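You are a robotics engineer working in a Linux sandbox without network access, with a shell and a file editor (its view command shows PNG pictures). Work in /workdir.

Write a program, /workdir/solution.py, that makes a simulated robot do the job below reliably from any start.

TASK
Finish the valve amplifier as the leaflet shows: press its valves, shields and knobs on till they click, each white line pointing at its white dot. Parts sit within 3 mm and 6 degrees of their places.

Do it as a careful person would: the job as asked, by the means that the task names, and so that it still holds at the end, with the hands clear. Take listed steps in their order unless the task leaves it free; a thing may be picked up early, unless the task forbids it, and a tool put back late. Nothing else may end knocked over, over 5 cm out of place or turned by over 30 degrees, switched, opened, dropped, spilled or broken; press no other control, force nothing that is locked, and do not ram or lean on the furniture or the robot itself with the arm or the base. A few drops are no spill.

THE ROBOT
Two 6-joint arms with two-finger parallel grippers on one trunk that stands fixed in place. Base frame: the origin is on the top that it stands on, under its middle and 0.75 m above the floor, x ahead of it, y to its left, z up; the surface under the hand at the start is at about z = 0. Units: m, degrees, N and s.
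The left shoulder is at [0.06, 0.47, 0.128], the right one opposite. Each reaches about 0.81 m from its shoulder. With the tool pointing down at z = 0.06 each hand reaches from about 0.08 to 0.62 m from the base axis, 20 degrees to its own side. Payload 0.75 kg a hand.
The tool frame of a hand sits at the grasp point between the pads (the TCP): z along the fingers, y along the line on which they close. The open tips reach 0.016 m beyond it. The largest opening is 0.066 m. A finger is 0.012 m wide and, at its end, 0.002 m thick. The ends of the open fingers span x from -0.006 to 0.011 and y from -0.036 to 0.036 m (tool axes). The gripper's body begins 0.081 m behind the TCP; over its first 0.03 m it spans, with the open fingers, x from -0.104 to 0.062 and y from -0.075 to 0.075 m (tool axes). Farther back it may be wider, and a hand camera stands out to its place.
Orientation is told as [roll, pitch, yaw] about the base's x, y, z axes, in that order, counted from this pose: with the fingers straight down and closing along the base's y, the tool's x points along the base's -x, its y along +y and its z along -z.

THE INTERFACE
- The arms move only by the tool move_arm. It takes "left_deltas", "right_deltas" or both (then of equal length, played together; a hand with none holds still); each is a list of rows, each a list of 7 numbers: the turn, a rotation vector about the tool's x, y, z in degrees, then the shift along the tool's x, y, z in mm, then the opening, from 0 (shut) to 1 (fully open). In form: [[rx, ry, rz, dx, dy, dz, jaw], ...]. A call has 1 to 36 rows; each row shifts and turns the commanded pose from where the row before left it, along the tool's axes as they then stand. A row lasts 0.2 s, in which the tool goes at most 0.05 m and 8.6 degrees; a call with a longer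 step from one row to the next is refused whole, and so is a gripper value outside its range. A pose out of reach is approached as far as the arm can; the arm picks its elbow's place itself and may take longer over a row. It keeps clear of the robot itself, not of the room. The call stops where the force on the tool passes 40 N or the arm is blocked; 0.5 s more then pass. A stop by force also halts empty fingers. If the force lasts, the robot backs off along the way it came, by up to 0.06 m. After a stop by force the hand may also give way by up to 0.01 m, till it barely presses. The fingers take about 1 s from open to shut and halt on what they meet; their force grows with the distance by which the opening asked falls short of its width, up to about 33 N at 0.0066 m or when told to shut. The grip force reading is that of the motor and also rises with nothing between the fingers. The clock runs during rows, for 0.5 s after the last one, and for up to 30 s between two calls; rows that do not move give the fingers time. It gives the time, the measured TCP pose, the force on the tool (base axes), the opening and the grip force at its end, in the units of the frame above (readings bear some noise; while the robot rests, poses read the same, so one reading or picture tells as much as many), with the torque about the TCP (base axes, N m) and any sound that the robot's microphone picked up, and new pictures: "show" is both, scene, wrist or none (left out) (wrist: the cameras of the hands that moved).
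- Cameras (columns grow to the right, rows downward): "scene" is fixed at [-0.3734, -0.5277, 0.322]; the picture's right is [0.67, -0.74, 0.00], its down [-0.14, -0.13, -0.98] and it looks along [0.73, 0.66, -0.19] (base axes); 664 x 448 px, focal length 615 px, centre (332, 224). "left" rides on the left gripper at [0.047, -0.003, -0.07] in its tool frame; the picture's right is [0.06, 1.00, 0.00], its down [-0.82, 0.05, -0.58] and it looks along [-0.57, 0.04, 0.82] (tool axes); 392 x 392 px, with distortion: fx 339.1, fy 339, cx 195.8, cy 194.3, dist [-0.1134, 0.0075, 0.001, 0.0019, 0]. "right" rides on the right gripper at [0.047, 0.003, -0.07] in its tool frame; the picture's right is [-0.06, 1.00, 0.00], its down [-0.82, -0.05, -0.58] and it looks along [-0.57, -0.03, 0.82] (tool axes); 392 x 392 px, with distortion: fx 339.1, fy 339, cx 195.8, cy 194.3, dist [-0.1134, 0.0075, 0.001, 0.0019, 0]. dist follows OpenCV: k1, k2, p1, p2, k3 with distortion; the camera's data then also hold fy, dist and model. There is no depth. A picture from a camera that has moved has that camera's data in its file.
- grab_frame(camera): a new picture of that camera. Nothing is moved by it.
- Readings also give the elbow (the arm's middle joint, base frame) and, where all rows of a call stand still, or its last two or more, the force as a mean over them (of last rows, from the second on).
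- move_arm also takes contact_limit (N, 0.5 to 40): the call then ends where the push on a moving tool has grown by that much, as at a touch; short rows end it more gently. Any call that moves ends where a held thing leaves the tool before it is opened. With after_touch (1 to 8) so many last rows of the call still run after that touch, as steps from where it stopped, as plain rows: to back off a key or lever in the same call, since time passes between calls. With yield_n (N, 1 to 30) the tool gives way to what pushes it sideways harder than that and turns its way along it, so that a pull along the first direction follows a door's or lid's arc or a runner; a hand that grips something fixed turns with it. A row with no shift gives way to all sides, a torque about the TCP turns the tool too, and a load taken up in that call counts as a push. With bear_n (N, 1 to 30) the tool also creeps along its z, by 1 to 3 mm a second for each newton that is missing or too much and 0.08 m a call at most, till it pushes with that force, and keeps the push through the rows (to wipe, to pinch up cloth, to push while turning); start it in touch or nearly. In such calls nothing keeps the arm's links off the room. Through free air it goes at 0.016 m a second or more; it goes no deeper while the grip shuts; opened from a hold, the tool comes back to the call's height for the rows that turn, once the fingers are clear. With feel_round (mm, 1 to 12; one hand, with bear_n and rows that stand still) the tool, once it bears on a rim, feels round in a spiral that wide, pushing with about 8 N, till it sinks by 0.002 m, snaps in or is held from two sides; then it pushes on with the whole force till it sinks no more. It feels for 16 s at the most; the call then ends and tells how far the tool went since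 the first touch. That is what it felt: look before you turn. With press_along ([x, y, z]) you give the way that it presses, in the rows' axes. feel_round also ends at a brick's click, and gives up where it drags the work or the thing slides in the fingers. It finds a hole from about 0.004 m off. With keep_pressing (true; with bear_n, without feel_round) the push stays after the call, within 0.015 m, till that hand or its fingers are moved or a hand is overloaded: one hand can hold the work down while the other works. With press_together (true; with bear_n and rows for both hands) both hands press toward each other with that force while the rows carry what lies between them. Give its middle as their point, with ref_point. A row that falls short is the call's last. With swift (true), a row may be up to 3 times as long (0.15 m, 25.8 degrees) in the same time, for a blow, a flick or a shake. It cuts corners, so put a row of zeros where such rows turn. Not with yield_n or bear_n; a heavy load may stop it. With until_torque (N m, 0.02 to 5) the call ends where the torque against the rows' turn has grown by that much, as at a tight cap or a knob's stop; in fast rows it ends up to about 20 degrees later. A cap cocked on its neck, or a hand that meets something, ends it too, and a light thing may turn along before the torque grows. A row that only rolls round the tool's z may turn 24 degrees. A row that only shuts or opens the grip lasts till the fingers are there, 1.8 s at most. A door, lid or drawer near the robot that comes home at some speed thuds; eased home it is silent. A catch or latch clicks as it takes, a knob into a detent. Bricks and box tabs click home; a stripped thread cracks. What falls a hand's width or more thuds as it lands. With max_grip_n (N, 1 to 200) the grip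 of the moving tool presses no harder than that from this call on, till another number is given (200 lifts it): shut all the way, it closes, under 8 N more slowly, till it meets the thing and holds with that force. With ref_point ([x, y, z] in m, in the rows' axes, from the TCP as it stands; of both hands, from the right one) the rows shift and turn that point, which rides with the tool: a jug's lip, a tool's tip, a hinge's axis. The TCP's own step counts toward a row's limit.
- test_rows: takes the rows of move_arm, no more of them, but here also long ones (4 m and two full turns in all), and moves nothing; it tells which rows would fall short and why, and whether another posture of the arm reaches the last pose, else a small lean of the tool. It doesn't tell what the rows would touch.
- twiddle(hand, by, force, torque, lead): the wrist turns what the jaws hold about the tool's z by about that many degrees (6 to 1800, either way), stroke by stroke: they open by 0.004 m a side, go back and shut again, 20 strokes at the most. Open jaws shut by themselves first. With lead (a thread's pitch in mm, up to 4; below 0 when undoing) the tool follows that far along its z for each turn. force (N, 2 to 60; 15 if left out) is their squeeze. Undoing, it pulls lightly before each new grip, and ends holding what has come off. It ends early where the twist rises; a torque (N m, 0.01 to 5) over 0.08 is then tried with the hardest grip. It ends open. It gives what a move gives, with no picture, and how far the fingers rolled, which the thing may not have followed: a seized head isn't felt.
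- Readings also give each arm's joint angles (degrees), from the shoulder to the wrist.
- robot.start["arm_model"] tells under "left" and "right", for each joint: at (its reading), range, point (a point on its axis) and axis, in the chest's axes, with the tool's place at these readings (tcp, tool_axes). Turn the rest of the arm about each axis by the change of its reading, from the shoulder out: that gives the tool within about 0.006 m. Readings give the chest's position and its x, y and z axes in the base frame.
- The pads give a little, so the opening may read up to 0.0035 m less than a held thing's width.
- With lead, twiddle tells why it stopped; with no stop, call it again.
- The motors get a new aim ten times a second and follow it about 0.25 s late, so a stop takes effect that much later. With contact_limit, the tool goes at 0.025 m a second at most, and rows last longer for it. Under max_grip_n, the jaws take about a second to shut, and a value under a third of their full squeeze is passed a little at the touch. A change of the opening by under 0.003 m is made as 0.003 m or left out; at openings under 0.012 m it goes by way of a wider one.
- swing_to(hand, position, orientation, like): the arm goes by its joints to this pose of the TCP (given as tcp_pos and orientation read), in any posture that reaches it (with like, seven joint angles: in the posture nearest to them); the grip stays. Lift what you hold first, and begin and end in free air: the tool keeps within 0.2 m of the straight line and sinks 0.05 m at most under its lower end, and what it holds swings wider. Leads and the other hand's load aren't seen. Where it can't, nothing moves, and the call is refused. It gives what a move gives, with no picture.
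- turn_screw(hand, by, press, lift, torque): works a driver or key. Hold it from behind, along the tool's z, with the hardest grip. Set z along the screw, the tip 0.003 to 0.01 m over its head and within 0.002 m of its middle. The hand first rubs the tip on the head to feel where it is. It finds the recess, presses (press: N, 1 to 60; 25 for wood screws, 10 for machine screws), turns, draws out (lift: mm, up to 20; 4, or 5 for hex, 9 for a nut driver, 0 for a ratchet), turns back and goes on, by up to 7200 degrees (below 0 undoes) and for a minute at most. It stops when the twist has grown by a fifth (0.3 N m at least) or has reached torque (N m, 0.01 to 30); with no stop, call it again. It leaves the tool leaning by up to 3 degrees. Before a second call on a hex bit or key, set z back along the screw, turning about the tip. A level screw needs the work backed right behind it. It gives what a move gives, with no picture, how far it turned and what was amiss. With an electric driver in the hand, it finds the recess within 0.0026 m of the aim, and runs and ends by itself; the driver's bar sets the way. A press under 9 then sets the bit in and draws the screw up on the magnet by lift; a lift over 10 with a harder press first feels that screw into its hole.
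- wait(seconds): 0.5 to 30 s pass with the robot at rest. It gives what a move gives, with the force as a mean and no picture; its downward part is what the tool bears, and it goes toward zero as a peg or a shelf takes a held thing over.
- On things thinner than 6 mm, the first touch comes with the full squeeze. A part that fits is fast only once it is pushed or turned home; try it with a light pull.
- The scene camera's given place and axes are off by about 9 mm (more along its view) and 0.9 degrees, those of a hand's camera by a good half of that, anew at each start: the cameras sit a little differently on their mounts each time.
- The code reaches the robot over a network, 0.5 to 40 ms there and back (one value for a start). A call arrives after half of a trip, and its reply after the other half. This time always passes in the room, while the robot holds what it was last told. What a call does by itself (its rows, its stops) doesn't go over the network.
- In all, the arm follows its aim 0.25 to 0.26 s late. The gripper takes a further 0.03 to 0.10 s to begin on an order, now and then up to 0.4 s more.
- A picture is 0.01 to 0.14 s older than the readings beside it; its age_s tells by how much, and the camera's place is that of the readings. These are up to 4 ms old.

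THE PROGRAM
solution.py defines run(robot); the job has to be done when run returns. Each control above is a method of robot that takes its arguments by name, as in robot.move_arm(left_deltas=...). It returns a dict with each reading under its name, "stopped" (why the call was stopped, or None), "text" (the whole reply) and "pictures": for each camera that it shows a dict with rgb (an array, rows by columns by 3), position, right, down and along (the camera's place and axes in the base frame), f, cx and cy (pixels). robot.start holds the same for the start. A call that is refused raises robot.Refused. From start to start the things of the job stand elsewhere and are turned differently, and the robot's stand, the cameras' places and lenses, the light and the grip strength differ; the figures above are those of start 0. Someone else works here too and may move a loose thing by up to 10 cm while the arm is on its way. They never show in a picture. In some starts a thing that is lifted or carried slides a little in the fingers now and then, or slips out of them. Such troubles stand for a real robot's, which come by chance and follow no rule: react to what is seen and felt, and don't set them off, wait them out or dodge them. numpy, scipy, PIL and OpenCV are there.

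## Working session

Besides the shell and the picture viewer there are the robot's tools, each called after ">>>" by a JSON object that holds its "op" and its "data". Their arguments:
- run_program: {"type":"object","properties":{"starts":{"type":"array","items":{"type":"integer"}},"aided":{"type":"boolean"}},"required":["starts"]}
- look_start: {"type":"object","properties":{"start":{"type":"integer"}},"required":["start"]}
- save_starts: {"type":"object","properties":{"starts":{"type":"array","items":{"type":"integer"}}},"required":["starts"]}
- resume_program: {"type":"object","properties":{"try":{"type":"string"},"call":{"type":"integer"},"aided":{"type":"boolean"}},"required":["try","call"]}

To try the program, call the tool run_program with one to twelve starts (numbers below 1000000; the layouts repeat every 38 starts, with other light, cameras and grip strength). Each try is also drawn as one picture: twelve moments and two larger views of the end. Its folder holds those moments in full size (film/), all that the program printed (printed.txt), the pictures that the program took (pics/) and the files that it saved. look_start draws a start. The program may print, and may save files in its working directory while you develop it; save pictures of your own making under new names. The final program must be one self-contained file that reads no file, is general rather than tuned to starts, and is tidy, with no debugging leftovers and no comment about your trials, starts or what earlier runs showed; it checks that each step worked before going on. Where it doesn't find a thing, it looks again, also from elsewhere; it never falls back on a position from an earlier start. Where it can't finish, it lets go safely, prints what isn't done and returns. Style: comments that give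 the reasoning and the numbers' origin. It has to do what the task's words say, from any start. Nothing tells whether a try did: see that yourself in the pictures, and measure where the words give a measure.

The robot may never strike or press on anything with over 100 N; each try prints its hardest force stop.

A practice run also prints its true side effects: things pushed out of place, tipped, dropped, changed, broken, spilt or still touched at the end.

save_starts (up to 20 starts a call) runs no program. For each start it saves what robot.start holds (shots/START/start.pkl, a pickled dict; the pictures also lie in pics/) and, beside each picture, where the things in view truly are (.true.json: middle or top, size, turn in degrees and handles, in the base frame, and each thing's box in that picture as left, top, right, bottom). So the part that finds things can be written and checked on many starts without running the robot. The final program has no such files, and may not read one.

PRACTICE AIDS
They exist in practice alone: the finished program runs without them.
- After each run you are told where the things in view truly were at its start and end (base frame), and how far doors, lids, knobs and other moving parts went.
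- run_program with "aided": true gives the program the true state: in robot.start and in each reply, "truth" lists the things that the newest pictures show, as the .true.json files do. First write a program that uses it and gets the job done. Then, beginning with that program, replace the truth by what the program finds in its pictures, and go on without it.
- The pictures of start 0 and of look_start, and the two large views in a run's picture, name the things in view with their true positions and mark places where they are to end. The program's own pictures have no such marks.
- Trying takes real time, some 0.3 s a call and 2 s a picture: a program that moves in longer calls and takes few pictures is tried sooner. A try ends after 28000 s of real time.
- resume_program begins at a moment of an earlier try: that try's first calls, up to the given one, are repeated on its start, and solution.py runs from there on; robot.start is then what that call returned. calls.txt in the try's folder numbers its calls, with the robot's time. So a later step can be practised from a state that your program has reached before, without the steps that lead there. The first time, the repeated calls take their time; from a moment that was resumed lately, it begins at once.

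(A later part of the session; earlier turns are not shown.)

>>> {"op": "run_program", "data": {"starts": [200,201,202,203,204,205,206,207,208,209,210,211]}}

```text
start 200: the program ran to its end; ended at 2091 s after 985 calls; force stops 0; side effects: none; picture: runs/044_start200/film.png
truly, at the start (base frame, m): valve amplifier middle [0.305, 0.05, 0.051], turned -90.0 degrees; short valve middle [0.268, 0.299, 0.045], turned -91.0 degrees; short valve middle [0.266, 0.237, 0.045], turned -91.0 degrees; tall valve middle [0.343, 0.345, 0.015], turned -102.0 degrees; tall valve middle [0.326, 0.187, 0.015], turned -94.0 degrees; valve shield middle [0.353, -0.118, 0.026], turned 165.0 degrees; valve shield middle [0.351, -0.229, 0.026], turned -22.0 degrees; pointer knob middle [0.218, -0.121, 0.017], turned -50.0 degrees; pointer knob middle [0.283, -0.147, 0.017], turned -173.0 degrees; pointer knob middle [0.232, -0.191, 0.017], turned -115.0 degrees; knob board middle [0.288, -0.171, 0.004], turned -81.0 degrees; valve board middle [0.302, 0.267, 0.012], turned -91.0 degrees; amplifier leaflet middle [0.564, 0.125, 0.133], turned -86.0 degrees; red plug middle [0.262, -0.291, 0.007], turned 90.0 degrees; red patch lead middle [0.392, -0.312, 0.003]; red plug middle [0.262, -0.333, 0.007], turned 90.0 degrees
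truly, at the end (base frame, m): valve amplifier middle [0.305, 0.05, 0.051], turned -90.0 degrees; tall valve middle [0.303, -0.025, 0.099], turned -91.0 degrees; tall valve middle [0.303, 0.024, 0.099], turned -90.0 degrees; valve shield middle [0.303, 0.075, 0.088], turned -140.0 degrees; valve shield middle [0.303, 0.125, 0.088], turned -23.0 degrees; pointer knob middle [0.245, 0.112, 0.061], turned -91.0 degrees; pointer knob middle [0.245, -0.012, 0.061], turned -90.0 degrees; pointer knob middle [0.245, 0.05, 0.061], turned -90.0 degrees; synthesizer tune knob middle [0.358, -0.496, 0.064], turned to 135.0 degrees (shut 0.0, open 270.0); synthesizer speed knob middle [0.358, -0.552, 0.064], turned to 135.0 degrees (shut 0.0, open 270.0); synthesizer decay knob middle [0.358, -0.608, 0.064], turned to 135.0 degrees (shut 0.0, open 270.0); patch synthesizer middle [0.302, -0.58, 0.029], turned -90.0 degrees; orange t-shirt middle [0.384, 0.519, 0.034], its own corners (two of the hem, then the upper outer ends) [[0.464, 0.523, 0.001], [0.393, 0.511, 0.001], [0.331, 0.614, 0.001], [0.438, 0.458, 0.001]], the middle of its top edge [0.304, 0.531, 0.01], 17% lying open; green plug middle [0.262, -0.416, 0.007], turned 90.0 degrees; green plug middle [0.262, -0.374, 0.007], turned 90.0 degrees; synthesizer level knob middle [0.358, -0.664, 0.064], turned to 135.0 degrees (shut 0.0, open 270.0)
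truly, parts that move: synthesizer tune knob turns from 0 (shut) to 270 (open) degrees: 135 at the start, 135 to 135 on the way, 135 at the end; synthesizer speed knob turns from 0 (shut) to 270 (open) degrees: 135 at the start, 135 to 135 on the way, 135 at the end; synthesizer decay knob turns from 0 (shut) to 270 (open) degrees: 135 at the start, 135 to 135 on the way, 135 at the end; synthesizer level knob turns from 0 (shut) to 270 (open) degrees: 135 at the start, 135 to 135 on the way, 135 at the end

start 201: the program ran to its end; ended at 1416 s after 698 calls; force stops 0; side effects: none; picture: runs/044_start201/film.png
truly, at the start (base frame, m): valve amplifier middle [0.276, 0.06, 0.051], turned 13.0 degrees; short valve middle [0.244, 0.377, 0.015], turned 13.0 degrees; short valve middle [0.269, 0.241, 0.045], turned -87.0 degrees; tall valve middle [0.335, 0.306, 0.058], turned -87.0 degrees; tall valve middle [0.338, 0.244, 0.058], turned -87.0 degrees; valve shield middle [0.407, -0.143, 0.019], turned 154.0 degrees; valve shield middle [0.263, -0.2, 0.027], turned 140.0 degrees; pointer knob middle [0.209, -0.155, 0.017], turned 56.0 degrees; pointer knob middle [0.265, -0.095, 0.017], turned -164.0 degrees; pointer knob middle [0.207, -0.202, 0.017], turned -165.0 degrees; knob board middle [0.26, -0.149, 0.004], turned -101.0 degrees; amplifier leaflet middle [0.55, -0.015, 0.133], turned -97.0 degrees; valve board middle [0.302, 0.273, 0.012], turned -87.0 degrees; red plug middle [0.262, -0.291, 0.007], turned 90.0 degrees; red patch lead middle [0.392, -0.312, 0.003]; green plug middle [0.262, -0.374, 0.007], turned 90.0 degrees
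truly, at the end (base frame, m): valve amplifier middle [0.276, 0.06, 0.051], turned 13.0 degrees; short valve middle [0.252, 0.053, 0.086], turned 14.0 degrees; tall valve middle [0.302, 0.064, 0.099], turned 13.0 degrees; tall valve middle [0.349, 0.075, 0.099], turned 14.0 degrees; valve shield middle [0.252, 0.052, 0.088], turned 122.0 degrees; valve shield middle [0.203, 0.041, 0.088], turned -77.0 degrees; pointer knob middle [0.229, -0.013, 0.061], turned 12.0 degrees; pointer knob middle [0.289, 0.001, 0.061], turned 13.0 degrees; pointer knob middle [0.35, 0.015, 0.061], turned 13.0 degrees; synthesizer tune knob middle [0.358, -0.496, 0.064], turned to 135.0 degrees (shut 0.0, open 270.0); synthesizer speed knob middle [0.358, -0.552, 0.064], turned to 135.0 degrees (shut 0.0, open 270.0); synthesizer decay knob middle [0.358, -0.608, 0.064], turned to 135.0 degrees (shut 0.0, open 270.0); orange t-shirt middle [0.384, 0.519, 0.034], its own corners (two of the hem, then the upper outer ends) [[0.464, 0.523, 0.001], [0.393, 0.511, 0.001], [0.331, 0.614, 0.001], [0.438, 0.458, 0.001]], the middle of its top edge [0.304, 0.531, 0.01], 17% lying open; patch synthesizer middle [0.302, -0.58, 0.029], turned -90.0 degrees; green plug middle [0.262, -0.416, 0.007], turned 90.0 degrees; green plug middle [0.262, -0.374, 0.007], turned 90.0 degrees
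truly, parts that move: synthesizer tune knob turns from 0 (shut) to 270 (open) degrees: 135 at the start, 135 to 135 on the way, 135 at the end; synthesizer speed knob turns from 0 (shut) to 270 (open) degrees: 135 at the start, 135 to 135 on the way, 135 at the end; synthesizer decay knob turns from 0 (shut) to 270 (open) degrees: 135 at the start, 135 to 135 on the way, 135 at the end
Setback: a fitted part has popped out.

start 202: the program ran to its end; ended at 1865 s after 892 calls; force stops 0; side effects: none; picture: runs/044_start202/film.png
truly, at the start (base frame, m): valve amplifier middle [0.305, -0.05, 0.051], turned -90.0 degrees; short valve middle [0.26, 0.196, 0.045], turned -90.0 degrees; short valve middle [0.301, 0.085, 0.038], turned 148.0 degrees; tall valve middle [0.33, 0.196, 0.058], turned -90.0 degrees; tall valve middle [0.373, 0.08, 0.015], turned -84.0 degrees; valve shield middle [0.355, -0.251, 0.027], turned -153.0 degrees; valve shield middle [0.359, -0.371, 0.019], turned -82.0 degrees; pointer knob middle [0.245, -0.209, 0.017], turned -37.0 degrees; pointer knob middle [0.296, -0.279, 0.017], turned -85.0 degrees; pointer knob middle [0.237, -0.321, 0.017], turned -53.0 degrees; valve board middle [0.295, 0.165, 0.012], turned -90.0 degrees; knob board middle [0.313, -0.257, 0.004], turned -88.0 degrees; amplifier leaflet middle [0.553, -0.109, 0.133], turned -83.0 degrees; red plug middle [0.262, -0.391, 0.007], turned 90.0 degrees; red plug middle [0.262, -0.433, 0.007], turned 90.0 degrees; red patch lead middle [0.392, -0.412, 0.003]
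truly, at the end (base frame, m): valve amplifier middle [0.305, -0.05, 0.051], turned -90.0 degrees; short valve middle [0.303, 0.025, 0.086], turned -90.0 degrees; short valve middle [0.303, -0.025, 0.086], turned -90.0 degrees; tall valve middle [0.303, -0.076, 0.099], turned -93.0 degrees; tall valve middle [0.303, -0.125, 0.099], turned -89.0 degrees; valve shield middle [0.303, 0.025, 0.088], turned -179.0 degrees; valve shield middle [0.303, -0.025, 0.088], turned 137.0 degrees; pointer knob middle [0.245, -0.112, 0.061], turned -91.0 degrees; pointer knob middle [0.245, -0.05, 0.061], turned -90.0 degrees; pointer knob middle [0.245, 0.012, 0.061], turned -90.0 degrees; synthesizer tune knob middle [0.358, -0.596, 0.064], turned to 135.0 degrees (shut 0.0, open 270.0); green plug middle [0.262, -0.474, 0.007], turned 90.0 degrees; red plug middle [0.262, -0.433, 0.007], turned 90.0 degrees; green plug middle [0.262, -0.516, 0.007], turned 90.0 degrees; red plug middle [0.262, -0.391, 0.007], turned 90.0 degrees; synthesizer speed knob middle [0.358, -0.652, 0.064], turned to 135.0 degrees (shut 0.0, open 270.0)
truly, parts that move: synthesizer tune knob turns from 0 (shut) to 270 (open) degrees: 135 at the start, 135 to 135 on the way, 135 at the end; synthesizer speed knob turns from 0 (shut) to 270 (open) degrees: 135 at the start, 135 to 135 on the way, 135 at the end; synthesizer decay knob turns from 0 (shut) to 270 (open) degrees: 135 at the start, 135 to 135 on the way, 135 at the end

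start 203: the program ran to its end; ended at 1929 s after 928 calls; force stops 0; side effects: none; picture: runs/044_start203/film.png
truly, at the start (base frame, m): valve amplifier middle [0.305, 0.05, 0.051], turned -90.0 degrees; short valve middle [0.26, 0.296, 0.045], turned -90.0 degrees; short valve middle [0.26, 0.234, 0.045], turned -90.0 degrees; tall valve middle [0.46, 0.284, 0.015], turned 179.0 degrees; tall valve middle [0.342, 0.176, 0.015], turned -90.0 degrees; valve shield middle [0.366, -0.131, 0.026], turned -165.0 degrees; valve shield middle [0.379, -0.201, 0.025], turned -65.0 degrees; pointer knob middle [0.242, -0.119, 0.017], turned -96.0 degrees; pointer knob middle [0.282, -0.116, 0.017], turned 12.0 degrees; pointer knob middle [0.224, -0.194, 0.017], turned 175.0 degrees; knob board middle [0.293, -0.164, 0.004], turned -96.0 degrees; valve board middle [0.295, 0.265, 0.012], turned -90.0 degrees; amplifier leaflet middle [0.563, -0.042, 0.133], turned -82.0 degrees; red patch lead middle [0.391, -0.312, 0.003]; orange t-shirt middle [0.385, 0.519, 0.034], its own corners (two of the hem, then the upper outer ends) [[0.464, 0.523, 0.001], [0.394, 0.511, 0.001], [0.331, 0.614, 0.001], [0.438, 0.457, 0.001]], the middle of its top edge [0.304, 0.531, 0.01], 17% lying open
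truly, at the end (base frame, m): valve amplifier middle [0.305, 0.05, 0.051], turned -90.0 degrees; short valve middle [0.303, 0.125, 0.086], turned -89.0 degrees; short valve middle [0.303, 0.075, 0.086], turned -88.0 degrees; tall valve middle [0.303, -0.025, 0.099], turned -90.0 degrees; tall valve middle [0.303, 0.024, 0.099], turned -89.0 degrees; valve shield middle [0.303, 0.075, 0.088], turned -116.0 degrees; valve shield middle [0.303, 0.125, 0.088], turned 138.0 degrees; pointer knob middle [0.245, 0.112, 0.061], turned -89.0 degrees; pointer knob middle [0.245, 0.05, 0.061], turned -90.0 degrees; pointer knob middle [0.245, -0.012, 0.061], turned -91.0 degrees; synthesizer tune knob middle [0.358, -0.496, 0.064], turned to 135.0 degrees (shut 0.0, open 270.0); synthesizer speed knob middle [0.358, -0.552, 0.064], turned to 135.0 degrees (shut 0.0, open 270.0); synthesizer decay knob middle [0.358, -0.608, 0.064], turned to 135.0 degrees (shut 0.0, open 270.0); patch synthesizer middle [0.302, -0.58, 0.029], turned -90.0 degrees; orange t-shirt middle [0.385, 0.519, 0.034], its own corners (two of the hem, then the upper outer ends) [[0.464, 0.523, 0.001], [0.394, 0.511, 0.001], [0.331, 0.614, 0.001], [0.438, 0.457, 0.001]], the middle of its top edge [0.304, 0.531, 0.01], 17% lying open; green plug middle [0.262, -0.416, 0.007], turned 90.0 degrees
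truly, parts that move: synthesizer tune knob turns from 0 (shut) to 270 (open) degrees: 135 at the start, 135 to 135 on the way, 135 at the end; synthesizer speed knob turns from 0 (shut) to 270 (open) degrees: 135 at the start, 135 to 135 on the way, 135 at the end; synthesizer decay knob turns from 0 (shut) to 270 (open) degrees: 135 at the start, 135 to 135 on the way, 135 at the end

start 204: the program ran to its end; ended at 2264 s after 1075 calls; force stops 0; side effects: none; picture: runs/044_start204/film.png
truly, at the start (base frame, m): valve amplifier middle [0.305, 0.05, 0.051], turned -90.0 degrees; short valve middle [0.232, 0.359, 0.015], turned 106.0 degrees; short valve middle [0.247, 0.18, 0.015], turned -102.0 degrees; tall valve middle [0.33, 0.296, 0.058], turned -90.0 degrees; tall valve middle [0.33, 0.234, 0.058], turned -90.0 degrees; valve shield middle [0.345, -0.128, 0.046], turned -90.0 degrees; valve shield middle [0.47, -0.243, 0.019], turned 162.0 degrees; pointer knob middle [0.257, -0.107, 0.017], turned -29.0 degrees; pointer knob middle [0.302, -0.086, 0.013], turned 79.0 degrees; pointer knob middle [0.246, -0.158, 0.017], turned -11.0 degrees; knob board middle [0.295, -0.162, 0.004], turned -90.0 degrees; valve board middle [0.295, 0.265, 0.012], turned -90.0 degrees; amplifier leaflet middle [0.542, 0.157, 0.133], turned -98.0 degrees; red plug middle [0.262, -0.291, 0.007], turned 90.0 degrees; red patch lead middle [0.392, -0.312, 0.003]; red plug middle [0.262, -0.333, 0.007], turned 90.0 degrees
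truly, at the end (base frame, m): valve amplifier middle [0.305, 0.05, 0.051], turned -90.0 degrees; tall valve middle [0.303, 0.024, 0.099], turned -90.0 degrees; tall valve middle [0.303, -0.025, 0.099], turned -92.0 degrees; valve shield middle [0.303, 0.075, 0.088], turned -179.0 degrees; valve shield middle [0.303, 0.125, 0.088], turned -59.0 degrees; pointer knob middle [0.245, 0.112, 0.061], turned -91.0 degrees; pointer knob middle [0.245, -0.012, 0.061], turned -91.0 degrees; pointer knob middle [0.245, 0.05, 0.061], turned -90.0 degrees; synthesizer tune knob middle [0.358, -0.496, 0.064], turned to 135.0 degrees (shut 0.0, open 270.0); synthesizer speed knob middle [0.358, -0.552, 0.064], turned to 135.0 degrees (shut 0.0, open 270.0); synthesizer decay knob middle [0.358, -0.608, 0.064], turned to 135.0 degrees (shut 0.0, open 270.0); patch synthesizer middle [0.302, -0.58, 0.029], turned -90.0 degrees; orange t-shirt middle [0.384, 0.519, 0.034], its own corners (two of the hem, then the upper outer ends) [[0.464, 0.523, 0.001], [0.393, 0.511, 0.001], [0.331, 0.614, 0.001], [0.438, 0.458, 0.001]], the middle of its top edge [0.304, 0.531, 0.01], 17% lying open; green plug middle [0.262, -0.416, 0.007], turned 90.0 degrees; green plug middle [0.262, -0.374, 0.007], turned 90.0 degrees; synthesizer level knob middle [0.358, -0.664, 0.064], turned to 135.0 degrees (shut 0.0, open 270.0)
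truly, parts that move: synthesizer tune knob turns from 0 (shut) to 270 (open) degrees: 135 at the start, 135 to 135 on the way, 135 at the end; synthesizer speed knob turns from 0 (shut) to 270 (open) degrees: 135 at the start, 135 to 135 on the way, 135 at the end; synthesizer decay knob turns from 0 (shut) to 270 (open) degrees: 135 at the start, 135 to 135 on the way, 135 at the end; synthesizer level knob turns from 0 (shut) to 270 (open) degrees: 135 at the start, 135 to 135 on the way, 135 at the end
Setback: a knob is not where it was.
Setback: a knob has slid so that it can't be brought to its place.

start 205: the program ran to its end; ended at 1969 s after 937 calls; force stops 0; side effects: none; picture: runs/044_start205/film.png
truly, at the start (base frame, m): valve amplifier middle [0.317, 0.046, 0.051], turned 98.0 degrees; short valve middle [0.155, 0.328, 0.015], turned 81.0 degrees; short valve middle [0.17, 0.257, 0.015], turned 176.0 degrees; tall valve middle [0.33, 0.289, 0.058], turned -94.0 degrees; tall valve middle [0.325, 0.228, 0.058], turned -94.0 degrees; valve shield middle [0.354, -0.125, 0.046], turned -86.0 degrees; valve shield middle [0.371, -0.234, 0.024], turned -165.0 degrees; pointer knob middle [0.294, -0.168, 0.017], turned 57.0 degrees; pointer knob middle [0.309, -0.105, 0.017], turned -179.0 degrees; pointer knob middle [0.235, -0.191, 0.017], turned -79.0 degrees; valve board middle [0.292, 0.261, 0.012], turned -94.0 degrees; knob board middle [0.306, -0.163, 0.004], turned -86.0 degrees; amplifier leaflet middle [0.578, 0.061, 0.133], turned -93.0 degrees; red plug middle [0.262, -0.291, 0.007], turned 90.0 degrees; red patch lead middle [0.391, -0.312, 0.003]; red plug middle [0.262, -0.333, 0.007], turned 90.0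 degrees
truly, at the end (base frame, m): valve amplifier middle [0.317, 0.046, 0.051], turned 98.0 degrees; tall valve middle [0.309, 0.12, 0.099], turned 98.0 degrees; tall valve middle [0.316, 0.072, 0.099], turned 98.0 degrees; valve shield middle [0.323, 0.021, 0.088], turned 9.0 degrees; valve shield middle [0.329, -0.028, 0.088], turned -77.0 degrees; pointer knob middle [0.385, -0.008, 0.061], turned 98.0 degrees; pointer knob middle [0.368, 0.115, 0.061], turned 97.0 degrees; pointer knob middle [0.377, 0.054, 0.061], turned 96.0 degrees; synthesizer tune knob middle [0.358, -0.496, 0.064], turned to 135.0 degrees (shut 0.0, open 270.0); synthesizer speed knob middle [0.358, -0.552, 0.064], turned to 135.0 degrees (shut 0.0, open 270.0); synthesizer decay knob middle [0.358, -0.608, 0.064], turned to 135.0 degrees (shut 0.0, open 270.0); patch synthesizer middle [0.302, -0.58, 0.029], turned -90.0 degrees; orange t-shirt middle [0.385, 0.519, 0.034], its own corners (two of the hem, then the upper outer ends) [[0.464, 0.523, 0.001], [0.394, 0.511, 0.001], [0.331, 0.614, 0.001], [0.438, 0.457, 0.001]], the middle of its top edge [0.304, 0.531, 0.01], 17% lying open; green plug middle [0.262, -0.416, 0.007], turned 90.0 degrees; green plug middle [0.262, -0.374, 0.007], turned 90.0 degrees; synthesizer level knob middle [0.358, -0.664, 0.064], turned to 135.0 degrees (shut 0.0, open 270.0)
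truly, parts that move: synthesizer tune knob turns from 0 (shut) to 270 (open) degrees: 135 at the start, 135 to 135 on the way, 135 at the end; synthesizer speed knob turns from 0 (shut) to 270 (open) degrees: 135 at the start, 135 to 135 on the way, 135 at the end; synthesizer decay knob turns from 0 (shut) to 270 (open) degrees: 135 at the start, 135 to 135 on the way, 135 at the end; synthesizer level knob turns from 0 (shut) to 270 (open) degrees: 135 at the start, 135 to 135 on the way, 135 at the end
Setback: a short valve is not where it was.

start 206: the program ran to its end; ended at 2355 s after 1140 calls; force stops 0; side effects: none; picture: runs/044_start206/film.png
truly, at the start (base frame, m): valve amplifier middle [0.271, 0.098, 0.051], turned 177.0 degrees; short valve middle [0.247, 0.404, 0.015], turned 87.0 degrees; tall valve middle [0.33, 0.346, 0.058], turned -90.0 degrees; tall valve middle [0.489, 0.309, 0.015], turned 5.0 degrees; valve shield middle [0.386, -0.028, 0.019], turned 77.0 degrees; valve shield middle [0.324, -0.199, 0.018], turned -111.0 degrees; pointer knob middle [0.221, -0.091, 0.013], turned 165.0 degrees; pointer knob middle [0.312, -0.12, 0.017], turned 29.0 degrees; pointer knob middle [0.245, -0.13, 0.017], turned -75.0 degrees; knob board middle [0.31, -0.106, 0.004], turned -98.0 degrees; amplifier leaflet middle [0.573, 0.038, 0.133], turned -92.0 degrees; red plug middle [0.262, -0.241, 0.007], turned 90.0 degrees; red patch lead middle [0.392, -0.262, 0.003]; valve board middle [0.295, 0.315, 0.012], turned -90.0 degrees; red plug middle [0.262, -0.283, 0.007], turned 90.0 degrees; green plug middle [0.262, -0.324, 0.007], turned 90.0 degrees
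truly, at the end (base frame, m): valve amplifier middle [0.27, 0.098, 0.051], turned 177.0 degrees; tall valve middle [0.245, 0.101, 0.099], turned 177.0 degrees; tall valve middle [0.196, 0.104, 0.099], turned 177.0 degrees; valve shield middle [0.345, 0.096, 0.088], turned 31.0 degrees; valve shield middle [0.296, 0.099, 0.088], turned -33.0 degrees; pointer knob middle [0.212, 0.161, 0.061], turned 177.0 degrees; pointer knob middle [0.273, 0.158, 0.061], turned 177.0 degrees; pointer knob middle [0.335, 0.155, 0.061], turned 177.0 degrees; synthesizer tune knob middle [0.358, -0.446, 0.064], turned to 135.0 degrees (shut 0.0, open 270.0); synthesizer speed knob middle [0.358, -0.502, 0.064], turned to 135.0 degrees (shut 0.0, open 270.0); synthesizer decay knob middle [0.358, -0.558, 0.064], turned to 135.0 degrees (shut 0.0, open 270.0); patch synthesizer middle [0.302, -0.53, 0.029], turned -90.0 degrees; synthesizer level knob middle [0.358, -0.614, 0.064], turned to 135.0 degrees (shut 0.0, open 270.0); orange t-shirt middle [0.384, 0.569, 0.034], its own corners (two of the hem, then the upper outer ends) [[0.464, 0.573, 0.001], [0.393, 0.561, 0.001], [0.331, 0.664, 0.001], [0.438, 0.508, 0.001]], the middle of its top edge [0.304, 0.581, 0.01], 17% lying open; green plug middle [0.262, -0.366, 0.007], turned 90.0 degrees; valve board middle [0.294, 0.315, 0.012], turned -90.0 degrees
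truly, parts that move: synthesizer tune knob turns from 0 (shut) to 270 (open) degrees: 135 at the start, 135 to 135 on the way, 135 at the end; synthesizer speed knob turns from 0 (shut) to 270 (open) degrees: 135 at the start, 135 to 135 on the way, 135 at the end; synthesizer decay knob turns from 0 (shut) to 270 (open) degrees: 135 at the start, 135 to 135 on the way, 135 at the end; synthesizer level knob turns from 0 (shut) to 270 (open) degrees: 135 at the start, 135 to 135 on the way, 135 at the end; window handle turns from 0 (shut) to 90 (open) degrees: 0 at the start, 0 to 0 on the way, 0 at the end

start 207: the program ran to its end; ended at 2873 s after 1391 calls; force stops 0; side effects: none; picture: runs/044_start207/film.png
truly, at the start (base frame, m): valve amplifier middle [0.305, 0.05, 0.051], turned -90.0 degrees; short valve middle [0.26, 0.296, 0.045], turned -90.0 degrees; short valve middle [0.158, 0.233, 0.015], turned 26.0 degrees; tall valve middle [0.478, 0.293, 0.015], turned -3.0 degrees; tall valve middle [0.318, 0.182, 0.015], turned -101.0 degrees; valve shield middle [0.306, -0.102, 0.026], turned 163.0 degrees; valve shield middle [0.346, -0.233, 0.025], turned -25.0 degrees; pointer knob middle [0.224, -0.099, 0.017], turned 42.0 degrees; pointer knob middle [0.283, -0.162, 0.017], turned -90.0 degrees; pointer knob middle [0.223, -0.192, 0.017], turned 13.0 degrees; valve board middle [0.295, 0.265, 0.012], turned -90.0 degrees; knob board middle [0.295, -0.162, 0.004], turned -90.0 degrees; red plug middle [0.262, -0.291, 0.007], turned 90.0 degrees; red patch lead middle [0.392, -0.312, 0.003]; amplifier leaflet middle [0.579, -0.018, 0.133], turned -97.0 degrees; red plug middle [0.262, -0.333, 0.007], turned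 90.0 degrees
truly, at the end (base frame, m): valve amplifier middle [0.305, 0.05, 0.051], turned -90.0 degrees; short valve middle [0.303, 0.125, 0.086], turned -89.0 degrees; short valve middle [0.303, 0.075, 0.086], turned -90.0 degrees; tall valve middle [0.303, -0.025, 0.099], turned -89.0 degrees; tall valve middle [0.303, 0.024, 0.099], turned -90.0 degrees; valve shield middle [0.303, 0.075, 0.088], turned -1.0 degrees; valve shield middle [0.303, 0.125, 0.088], turned -4.0 degrees; pointer knob middle [0.245, 0.05, 0.061], turned -90.0 degrees; pointer knob middle [0.245, -0.012, 0.061], turned -90.0 degrees; synthesizer tune knob middle [0.358, -0.496, 0.064], turned to 135.0 degrees (shut 0.0, open 270.0); synthesizer speed knob middle [0.358, -0.552, 0.064], turned to 135.0 degrees (shut 0.0, open 270.0); synthesizer decay knob middle [0.358, -0.608, 0.064], turned to 135.0 degrees (shut 0.0, open 270.0); patch synthesizer middle [0.302, -0.58, 0.029], turned -90.0 degrees; orange t-shirt middle [0.384, 0.519, 0.034], its own corners (two of the hem, then the upper outer ends) [[0.464, 0.523, 0.001], [0.393, 0.511, 0.001], [0.331, 0.614, 0.001], [0.438, 0.458, 0.001]], the middle of its top edge [0.304, 0.531, 0.01], 17% lying open; green plug middle [0.262, -0.416, 0.007], turned 90.0 degrees; green plug middle [0.262, -0.374, 0.007], turned 90.0 degrees
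truly, parts that move: synthesizer tune knob turns from 0 (shut) to 270 (open) degrees: 135 at the start, 135 to 135 on the way, 135 at the end; synthesizer speed knob turns from 0 (shut) to 270 (open) degrees: 135 at the start, 135 to 135 on the way, 135 at the end; synthesizer decay knob turns from 0 (shut) to 270 (open) degrees: 135 at the start, 135 to 135 on the way, 135 at the end
Setback: a tall valve has slipped out.
Setback: a shield doesn't go in.
Setback: a shield is not where it was.

start 208: the program ran to its end; ended at 2163 s after 1015 calls; force stops 0; side effects: none; picture: runs/044_start208/film.png
truly, at the start (base frame, m): valve amplifier middle [0.355, 0.032, 0.051], turned -89.0 degrees; short valve middle [0.239, 0.384, 0.015], turned 9.0 degrees; short valve middle [0.198, 0.152, 0.015], turned 80.0 degrees; tall valve middle [0.366, 0.373, 0.015], turned 177.0 degrees; tall valve middle [0.307, 0.173, 0.042], turned -64.0 degrees; valve shield middle [0.34, -0.143, 0.046], turned -97.0 degrees; valve shield middle [0.348, -0.212, 0.026], turned -166.0 degrees; pointer knob middle [0.237, -0.124, 0.017], turned -97.0 degrees; pointer knob middle [0.284, -0.13, 0.017], turned 86.0 degrees; pointer knob middle [0.207, -0.225, 0.017], turned -24.0 degrees; valve board middle [0.295, 0.265, 0.012], turned -90.0 degrees; knob board middle [0.287, -0.171, 0.004], turned -97.0 degrees; amplifier leaflet middle [0.584, 0.083, 0.133], turned -85.0 degrees; red plug middle [0.262, -0.291, 0.007], turned 90.0 degrees; red plug middle [0.262, -0.333, 0.007], turned 90.0 degrees; red patch lead middle [0.392, -0.312, 0.003]
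truly, at the end (base frame, m): valve amplifier middle [0.354, 0.032, 0.051], turned -89.0 degrees; short valve middle [0.351, 0.106, 0.086], turned -88.0 degrees; short valve middle [0.352, 0.057, 0.086], turned -88.0 degrees; tall valve middle [0.354, -0.043, 0.099], turned -86.0 degrees; tall valve middle [0.353, 0.006, 0.099], turned -88.0 degrees; valve shield middle [0.352, 0.057, 0.088], turned 174.0 degrees; valve shield middle [0.351, 0.106, 0.088], turned 1.0 degrees; pointer knob middle [0.296, -0.032, 0.061], turned -89.0 degrees; pointer knob middle [0.295, 0.03, 0.061], turned -89.0 degrees; pointer knob middle [0.293, 0.092, 0.061], turned -89.0 degrees; synthesizer tune knob middle [0.358, -0.496, 0.064], turned to 135.0 degrees (shut 0.0, open 270.0); synthesizer speed knob middle [0.358, -0.552, 0.064], turned to 135.0 degrees (shut 0.0, open 270.0); synthesizer decay knob middle [0.358, -0.608, 0.064], turned to 135.0 degrees (shut 0.0, open 270.0); orange t-shirt middle [0.384, 0.518, 0.033], its own corners (two of the hem, then the upper outer ends) [[0.464, 0.523, 0.001], [0.393, 0.511, 0.001], [0.331, 0.614, 0.001], [0.438, 0.458, 0.001]], the middle of its top edge [0.304, 0.531, 0.01], 17% lying open; patch synthesizer middle [0.302, -0.58, 0.029], turned -90.0 degrees; green plug middle [0.262, -0.416, 0.007], turned 90.0 degrees
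truly, parts that move: synthesizer tune knob turns from 0 (shut) to 270 (open) degrees: 135 at the start, 135 to 135 on the way, 135 at the end; synthesizer speed knob turns from 0 (shut) to 270 (open) degrees: 135 at the start, 135 to 135 on the way, 135 at the end; synthesizer decay knob turns from 0 (shut) to 270 (open) degrees: 135 at the start, 135 to 135 on the way, 135 at the end

start 209: the program ran to its end; ended at 1936 s after 952 calls; force stops 0; side effects: none; picture: runs/044_start209/film.png
truly, at the start (base frame, m): valve amplifier middle [0.305, -0.05, 0.051], turned -90.0 degrees; short valve middle [0.125, 0.306, 0.015], turned 133.0 degrees; short valve middle [0.26, 0.134, 0.045], turned -90.0 degrees; tall valve middle [0.377, 0.19, 0.048], turned -180.0 degrees; tall valve middle [0.456, 0.108, 0.015], turned 174.0 degrees; valve shield middle [0.305, -0.207, 0.026], turned 167.0 degrees; valve shield middle [0.353, -0.304, 0.026], turned -158.0 degrees; pointer knob middle [0.24, -0.222, 0.017], turned -90.0 degrees; pointer knob middle [0.274, -0.277, 0.017], turned 17.0 degrees; pointer knob middle [0.223, -0.336, 0.013], turned 16.0 degrees; valve board middle [0.295, 0.165, 0.012], turned -90.0 degrees; knob board middle [0.295, -0.262, 0.004], turned -90.0 degrees; red plug middle [0.262, -0.391, 0.007], turned 90.0 degrees; amplifier leaflet middle [0.542, -0.128, 0.133], turned -95.0 degrees; red patch lead middle [0.392, -0.412, 0.003]; red plug middle [0.262, -0.433, 0.007], turned 90.0 degrees
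truly, at the end (base frame, m): valve amplifier middle [0.305, -0.05, 0.051], turned -90.0 degrees; short valve middle [0.303, -0.025, 0.086], turned -91.0 degrees; short valve middle [0.303, 0.025, 0.086], turned -90.0 degrees; tall valve middle [0.303, -0.076, 0.099], turned -90.0 degrees; tall valve middle [0.303, -0.125, 0.099], turned -89.0 degrees; valve shield middle [0.303, -0.025, 0.088], turned -89.0 degrees; valve shield middle [0.303, 0.025, 0.088], turned -135.0 degrees; pointer knob middle [0.245, 0.012, 0.061], turned -90.0 degrees; pointer knob middle [0.245, -0.05, 0.061], turned -90.0 degrees; pointer knob middle [0.245, -0.112, 0.061], turned -91.0 degrees; synthesizer tune knob middle [0.358, -0.596, 0.064], turned to 135.0 degrees (shut 0.0, open 270.0); green plug middle [0.262, -0.474, 0.007], turned 90.0 degrees; red plug middle [0.262, -0.433, 0.007], turned 90.0 degrees; orange t-shirt middle [0.384, 0.419, 0.034], its own corners (two of the hem, then the upper outer ends) [[0.464, 0.423, 0.001], [0.393, 0.411, 0.001], [0.331, 0.514, 0.001], [0.438, 0.358, 0.001]], the middle of its top edge [0.304, 0.431, 0.01], 17% lying open; green plug middle [0.262, -0.516, 0.007], turned 90.0 degrees; red plug middle [0.262, -0.391, 0.007], turned 90.0 degrees
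truly, parts that move: synthesizer tune knob turns from 0 (shut) to 270 (open) degrees: 135 at the start, 135 to 135 on the way, 135 at the end

start 210: the program ran to its end; ended at 1926 s after 903 calls; force stops 0; side effects: none; picture: runs/044_start210/film.png
truly, at the start (base frame, m): valve amplifier middle [0.311, 0.041, 0.051], turned -89.0 degrees; short valve middle [0.26, 0.296, 0.045], turned -90.0 degrees; short valve middle [0.277, 0.182, 0.033], turned -141.0 degrees; tall valve middle [0.33, 0.296, 0.058], turned -90.0 degrees; tall valve middle [0.451, 0.208, 0.015], turned 170.0 degrees; valve shield middle [0.378, -0.122, 0.026], turned 107.0 degrees; valve shield middle [0.339, -0.236, 0.019], turned -94.0 degrees; pointer knob middle [0.248, -0.113, 0.017], turned -91.0 degrees; pointer knob middle [0.291, -0.153, 0.017], turned -91.0 degrees; pointer knob middle [0.237, -0.169, 0.017], turned 146.0 degrees; knob board middle [0.303, -0.154, 0.004], turned -91.0 degrees; valve board middle [0.295, 0.265, 0.012], turned -90.0 degrees; red plug middle [0.262, -0.291, 0.007], turned 90.0 degrees; red patch lead middle [0.391, -0.312, 0.003]; red plug middle [0.262, -0.333, 0.007], turned 90.0 degrees; amplifier leaflet middle [0.564, 0.072, 0.133], turned -92.0 degrees
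truly, at the end (base frame, m): valve amplifier middle [0.311, 0.041, 0.051], turned -89.0 degrees; short valve middle [0.307, 0.116, 0.086], turned -89.0 degrees; short valve middle [0.308, 0.066, 0.086], turned -89.0 degrees; tall valve middle [0.309, 0.015, 0.099], turned -89.0 degrees; tall valve middle [0.31, -0.034, 0.099], turned -91.0 degrees; valve shield middle [0.307, 0.116, 0.088], turned 167.0 degrees; valve shield middle [0.308, 0.066, 0.088], turned -78.0 degrees; pointer knob middle [0.25, 0.102, 0.061], turned -89.0 degrees; pointer knob middle [0.251, 0.04, 0.061], turned -88.0 degrees; pointer knob middle [0.252, -0.022, 0.061], turned -89.0 degrees; synthesizer tune knob middle [0.358, -0.496, 0.064], turned to 135.0 degrees (shut 0.0, open 270.0); synthesizer speed knob middle [0.358, -0.552, 0.064], turned to 135.0 degrees (shut 0.0, open 270.0); synthesizer decay knob middle [0.358, -0.608, 0.064], turned to 135.0 degrees (shut 0.0, open 270.0); patch synthesizer middle [0.302, -0.58, 0.029], turned -90.0 degrees; orange t-shirt middle [0.385, 0.519, 0.034], its own corners (two of the hem, then the upper outer ends) [[0.464, 0.523, 0.001], [0.394, 0.511, 0.001], [0.331, 0.614, 0.001], [0.438, 0.457, 0.001]], the middle of its top edge [0.304, 0.531, 0.01], 17% lying open; green plug middle [0.262, -0.416, 0.007], turned 90.0 degrees
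truly, parts that move: synthesizer tune knob turns from 0 (shut) to 270 (open) degrees: 135 at the start, 135 to 135 on the way, 135 at the end; synthesizer speed knob turns from 0 (shut) to 270 (open) degrees: 135 at the start, 135 to 135 on the way, 135 at the end; synthesizer decay knob turns from 0 (shut) to 270 (open) degrees: 135 at the start, 135 to 135 on the way, 135 at the end; synthesizer level knob turns from 0 (shut) to 270 (open) degrees: 135 at the start, 135 to 135 on the way, 135 at the end

start 211: the program ran to its end; ended at 2869 s after 1380 calls; force stops 0; side effects: none; picture: runs/044_start211/film.png
truly, at the start (base frame, m): valve amplifier middle [0.305, 0.05, 0.051], turned -90.0 degrees; short valve middle [0.239, 0.414, 0.015], turned -79.0 degrees; short valve middle [0.26, 0.234, 0.045], turned -90.0 degrees; tall valve middle [0.341, 0.379, 0.015], turned 0.0 degrees; tall valve middle [0.341, 0.18, 0.049], turned -7.0 degrees; valve shield middle [0.353, -0.08, 0.018], turned 88.0 degrees; valve shield middle [0.279, -0.201, 0.026], turned 135.0 degrees; pointer knob middle [0.216, -0.088, 0.017], turned 89.0 degrees; pointer knob middle [0.269, -0.152, 0.017], turned -99.0 degrees; pointer knob middle [0.22, -0.185, 0.017], turned -99.0 degrees; knob board middle [0.281, -0.154, 0.004], turned -99.0 degrees; valve board middle [0.295, 0.265, 0.012], turned -90.0 degrees; red plug middle [0.262, -0.291, 0.007], turned 90.0 degrees; amplifier leaflet middle [0.538, 0.114, 0.133], turned -82.0 degrees; red patch lead middle [0.392, -0.312, 0.003]; red plug middle [0.262, -0.333, 0.007], turned 90.0 degrees
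truly, at the end (base frame, m): valve amplifier middle [0.305, 0.05, 0.051], turned -90.0 degrees; short valve middle [0.303, 0.075, 0.086], turned -86.0 degrees; short valve middle [0.303, 0.125, 0.086], turned -89.0 degrees; tall valve middle [0.303, -0.025, 0.099], turned -89.0 degrees; tall valve middle [0.303, 0.024, 0.099], turned -89.0 degrees; valve shield middle [0.303, 0.125, 0.088], turned -116.0 degrees; valve shield middle [0.303, 0.075, 0.088], turned 8.0 degrees; pointer knob middle [0.245, -0.012, 0.061], turned -90.0 degrees; pointer knob middle [0.245, 0.112, 0.061], turned -91.0 degrees; pointer knob middle [0.245, 0.05, 0.061], turned -90.0 degrees; synthesizer tune knob middle [0.358, -0.496, 0.064], turned to 135.0 degrees (shut 0.0, open 270.0); synthesizer speed knob middle [0.358, -0.552, 0.064], turned to 135.0 degrees (shut 0.0, open 270.0); synthesizer decay knob middle [0.358, -0.608, 0.064], turned to 135.0 degrees (shut 0.0, open 270.0); patch synthesizer middle [0.302, -0.58, 0.029], turned -90.0 degrees; orange t-shirt middle [0.384, 0.518, 0.033], its own corners (two of the hem, then the upper outer ends) [[0.464, 0.523, 0.001], [0.393, 0.511, 0.001], [0.331, 0.614, 0.001], [0.438, 0.458, 0.001]], the middle of its top edge [0.304, 0.531, 0.01], 17% lying open; green plug middle [0.262, -0.416, 0.007], turned 90.0 degrees
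truly, parts that move: synthesizer tune knob turns from 0 (shut) to 270 (open) degrees: 135 at the start, 135 to 135 on the way, 135 at the end; synthesizer speed knob turns from 0 (shut) to 270 (open) degrees: 135 at the start, 135 to 135 on the way, 135 at the end; synthesizer decay knob turns from 0 (shut) to 270 (open) degrees: 135 at the start, 135 to 135 on the way, 135 at the end
Setback: a fitted part has popped out.
Setback: a knob is not where it was.
```

View /workdir/runs/044_start207/film.png

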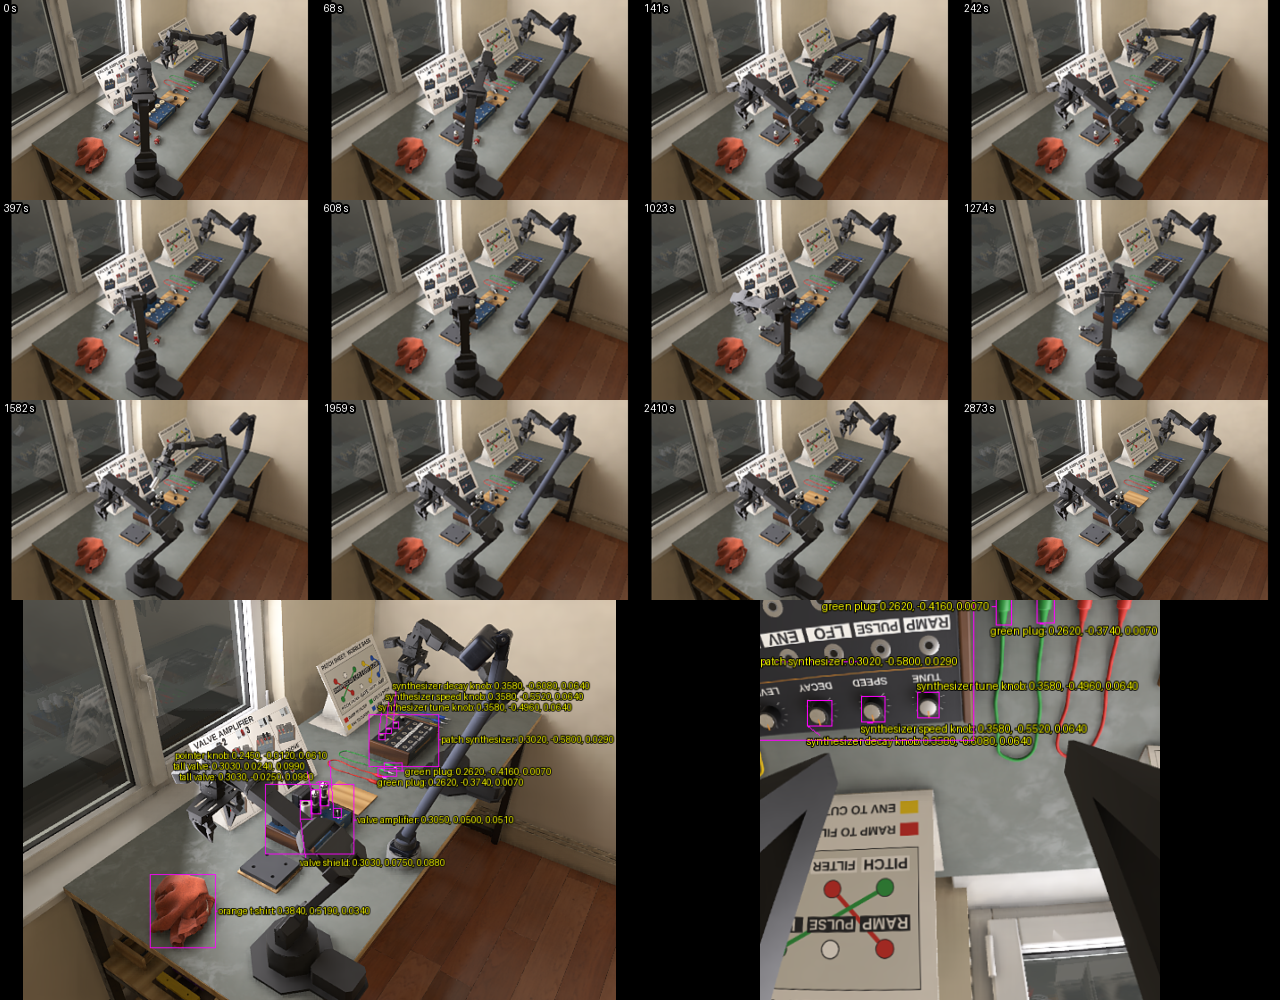

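```bash
cd /workdir; ls runs/044_start207 runs/044_start207/film; ls runs/044_start207/pics | tail -8; cat runs/044_start207/printed.txt; cat mp.py; for s in 200 201 202 203 204 205 206 207 208 209 210 211; do echo $s $(grep -c -i snap runs/044_start$s/calls.txt) $(grep -c -i "pop" runs/044_start$s/calls.txt); done; tail -3 runs/044_start207/calls.txt | cut -c1-300
```

```text
runs/044_start207:
calls.txt
film
film.png
pics
printed.txt
solution.py

runs/044_start207/film:
00_0s.png
01_68s.png
02_141s.png
03_242s.png
04_397s.png
05_608s.png
06_1023s.png
07_1274s.png
08_1582s.png
09_1959s.png
10_2410s.png
11_2873s.png
970_right.json
970_right.png
973_right.json
973_right.png
978_right.json
978_right.png
994_right.json
994_right.png
Setback: a tall valve has slipped out.
Setback: a shield doesn't go in.
Setback: a shield is not where it was.
# montage of a run's own pictures: mp.py run start first last [cols] [scale] [step]
import sys,glob,os,cv2,numpy as np,json
run,st,a,b=sys.argv[1:5];cols=int(sys.argv[5]) if len(sys.argv)>5 else 6;sc=float(sys.argv[6]) if len(sys.argv)>6 else .6;step=int(sys.argv[7]) if len(sys.argv)>7 else 1
F=sorted(glob.glob(f'runs/{run}_start{st}/pics/*.png'),key=lambda f:int(os.path.basename(f).split('_')[0]))
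F=[f for f in F if int(a)<=int(os.path.basename(f).split('_')[0])<=int(b) and 'scene' not in f][::step]
T=[]
for f in F:
    im=cv2.resize(cv2.imread(f),None,fx=sc,fy=sc,interpolation=cv2.INTER_AREA);cv2.putText(im,os.path.basename(f)[:-4],(2,12),0,.45,(0,255,255),1);T.append(im)
while len(T)%cols:T.append(T[0]*0)
cv2.imwrite('v/a.png',np.vstack([np.hstack(T[i:i+cols]) for i in range(0,len(T),cols)]));print(len(F))
200 0 0
201 0 0
202 0 0
203 0 0
204 0 0
205 0 0
206 0 0
207 0 0
208 0 0
209 0 0
210 0 0
211 0 0
1389 2867.3 s move_arm
1390 2869.2 s move_arm
1391 2872.6 s move_arm
```

```bash
cd /workdir; python3 mp.py 044 207 1270 1391 6 .55
```

```text
24
```

View /workdir/v/a.png

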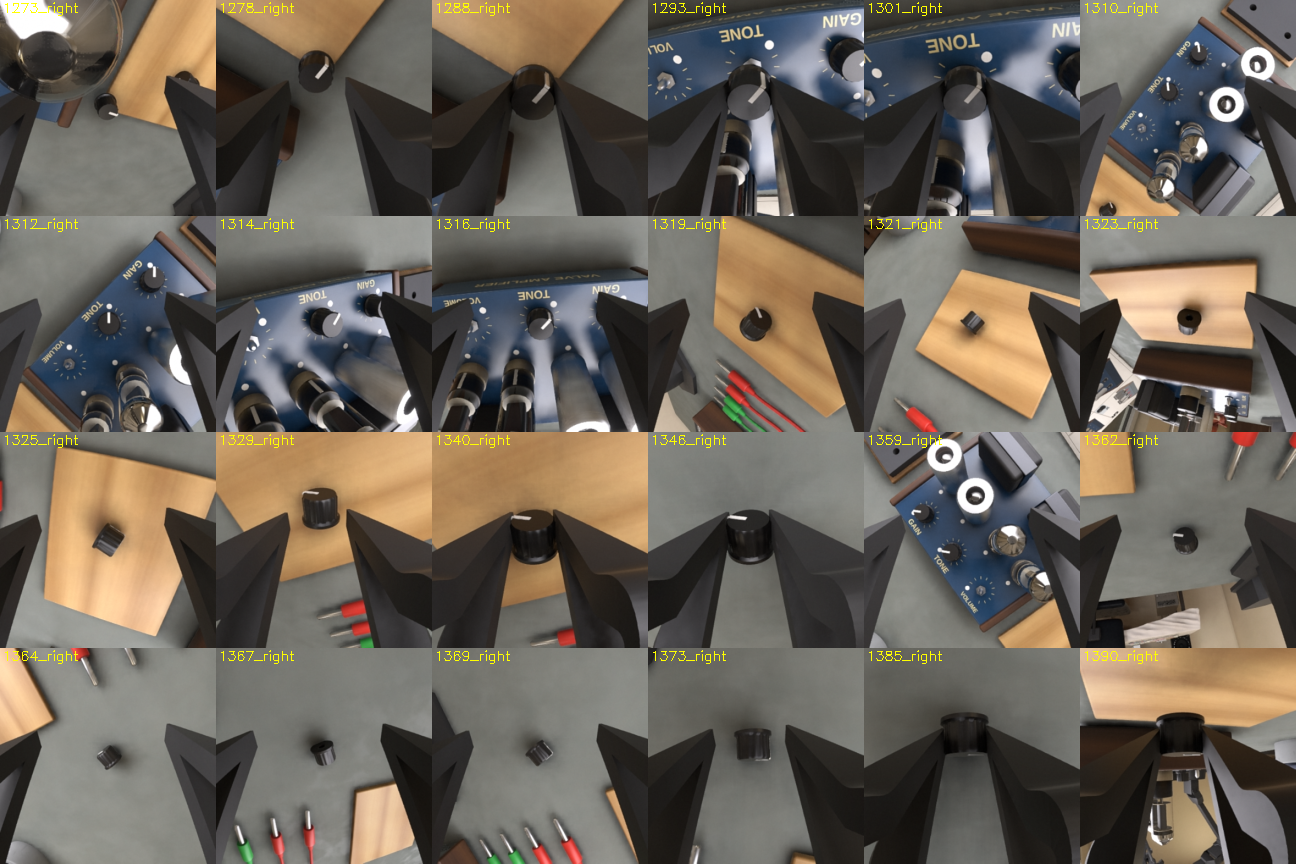

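```bash
cd /workdir; cat > last.py <<'E'
# the last pictures of each start of a run: last.py run n cols scale starts...
import sys,glob,os,cv2,numpy as np
run,n,cols,sc=sys.argv[1],int(sys.argv[2]),int(sys.argv[3]),float(sys.argv[4]);T=[]
for st in sys.argv[5:]:
    F=sorted([f for f in glob.glob(f'runs/{run}_start{st}/pics/*.png') if 'scene' not in f],key=lambda f:int(os.path.basename(f).split('_')[0]))[-n:]
    for f in F:
        im=cv2.resize(cv2.imread(f),None,fx=sc,fy=sc,interpolation=cv2.INTER_AREA);cv2.putText(im,st+':'+os.path.basename(f)[:-4],(2,12),0,.45,(0,255,255),1);T.append(im)
while len(T)%cols:T.append(T[0]*0)
cv2.imwrite('v/a.png',np.vstack([np.hstack(T[i:i+cols]) for i in range(0,len(T),cols)]))
E
python3 last.py 044 4 4 .85 207 201 211
```

```text
(no output)
```

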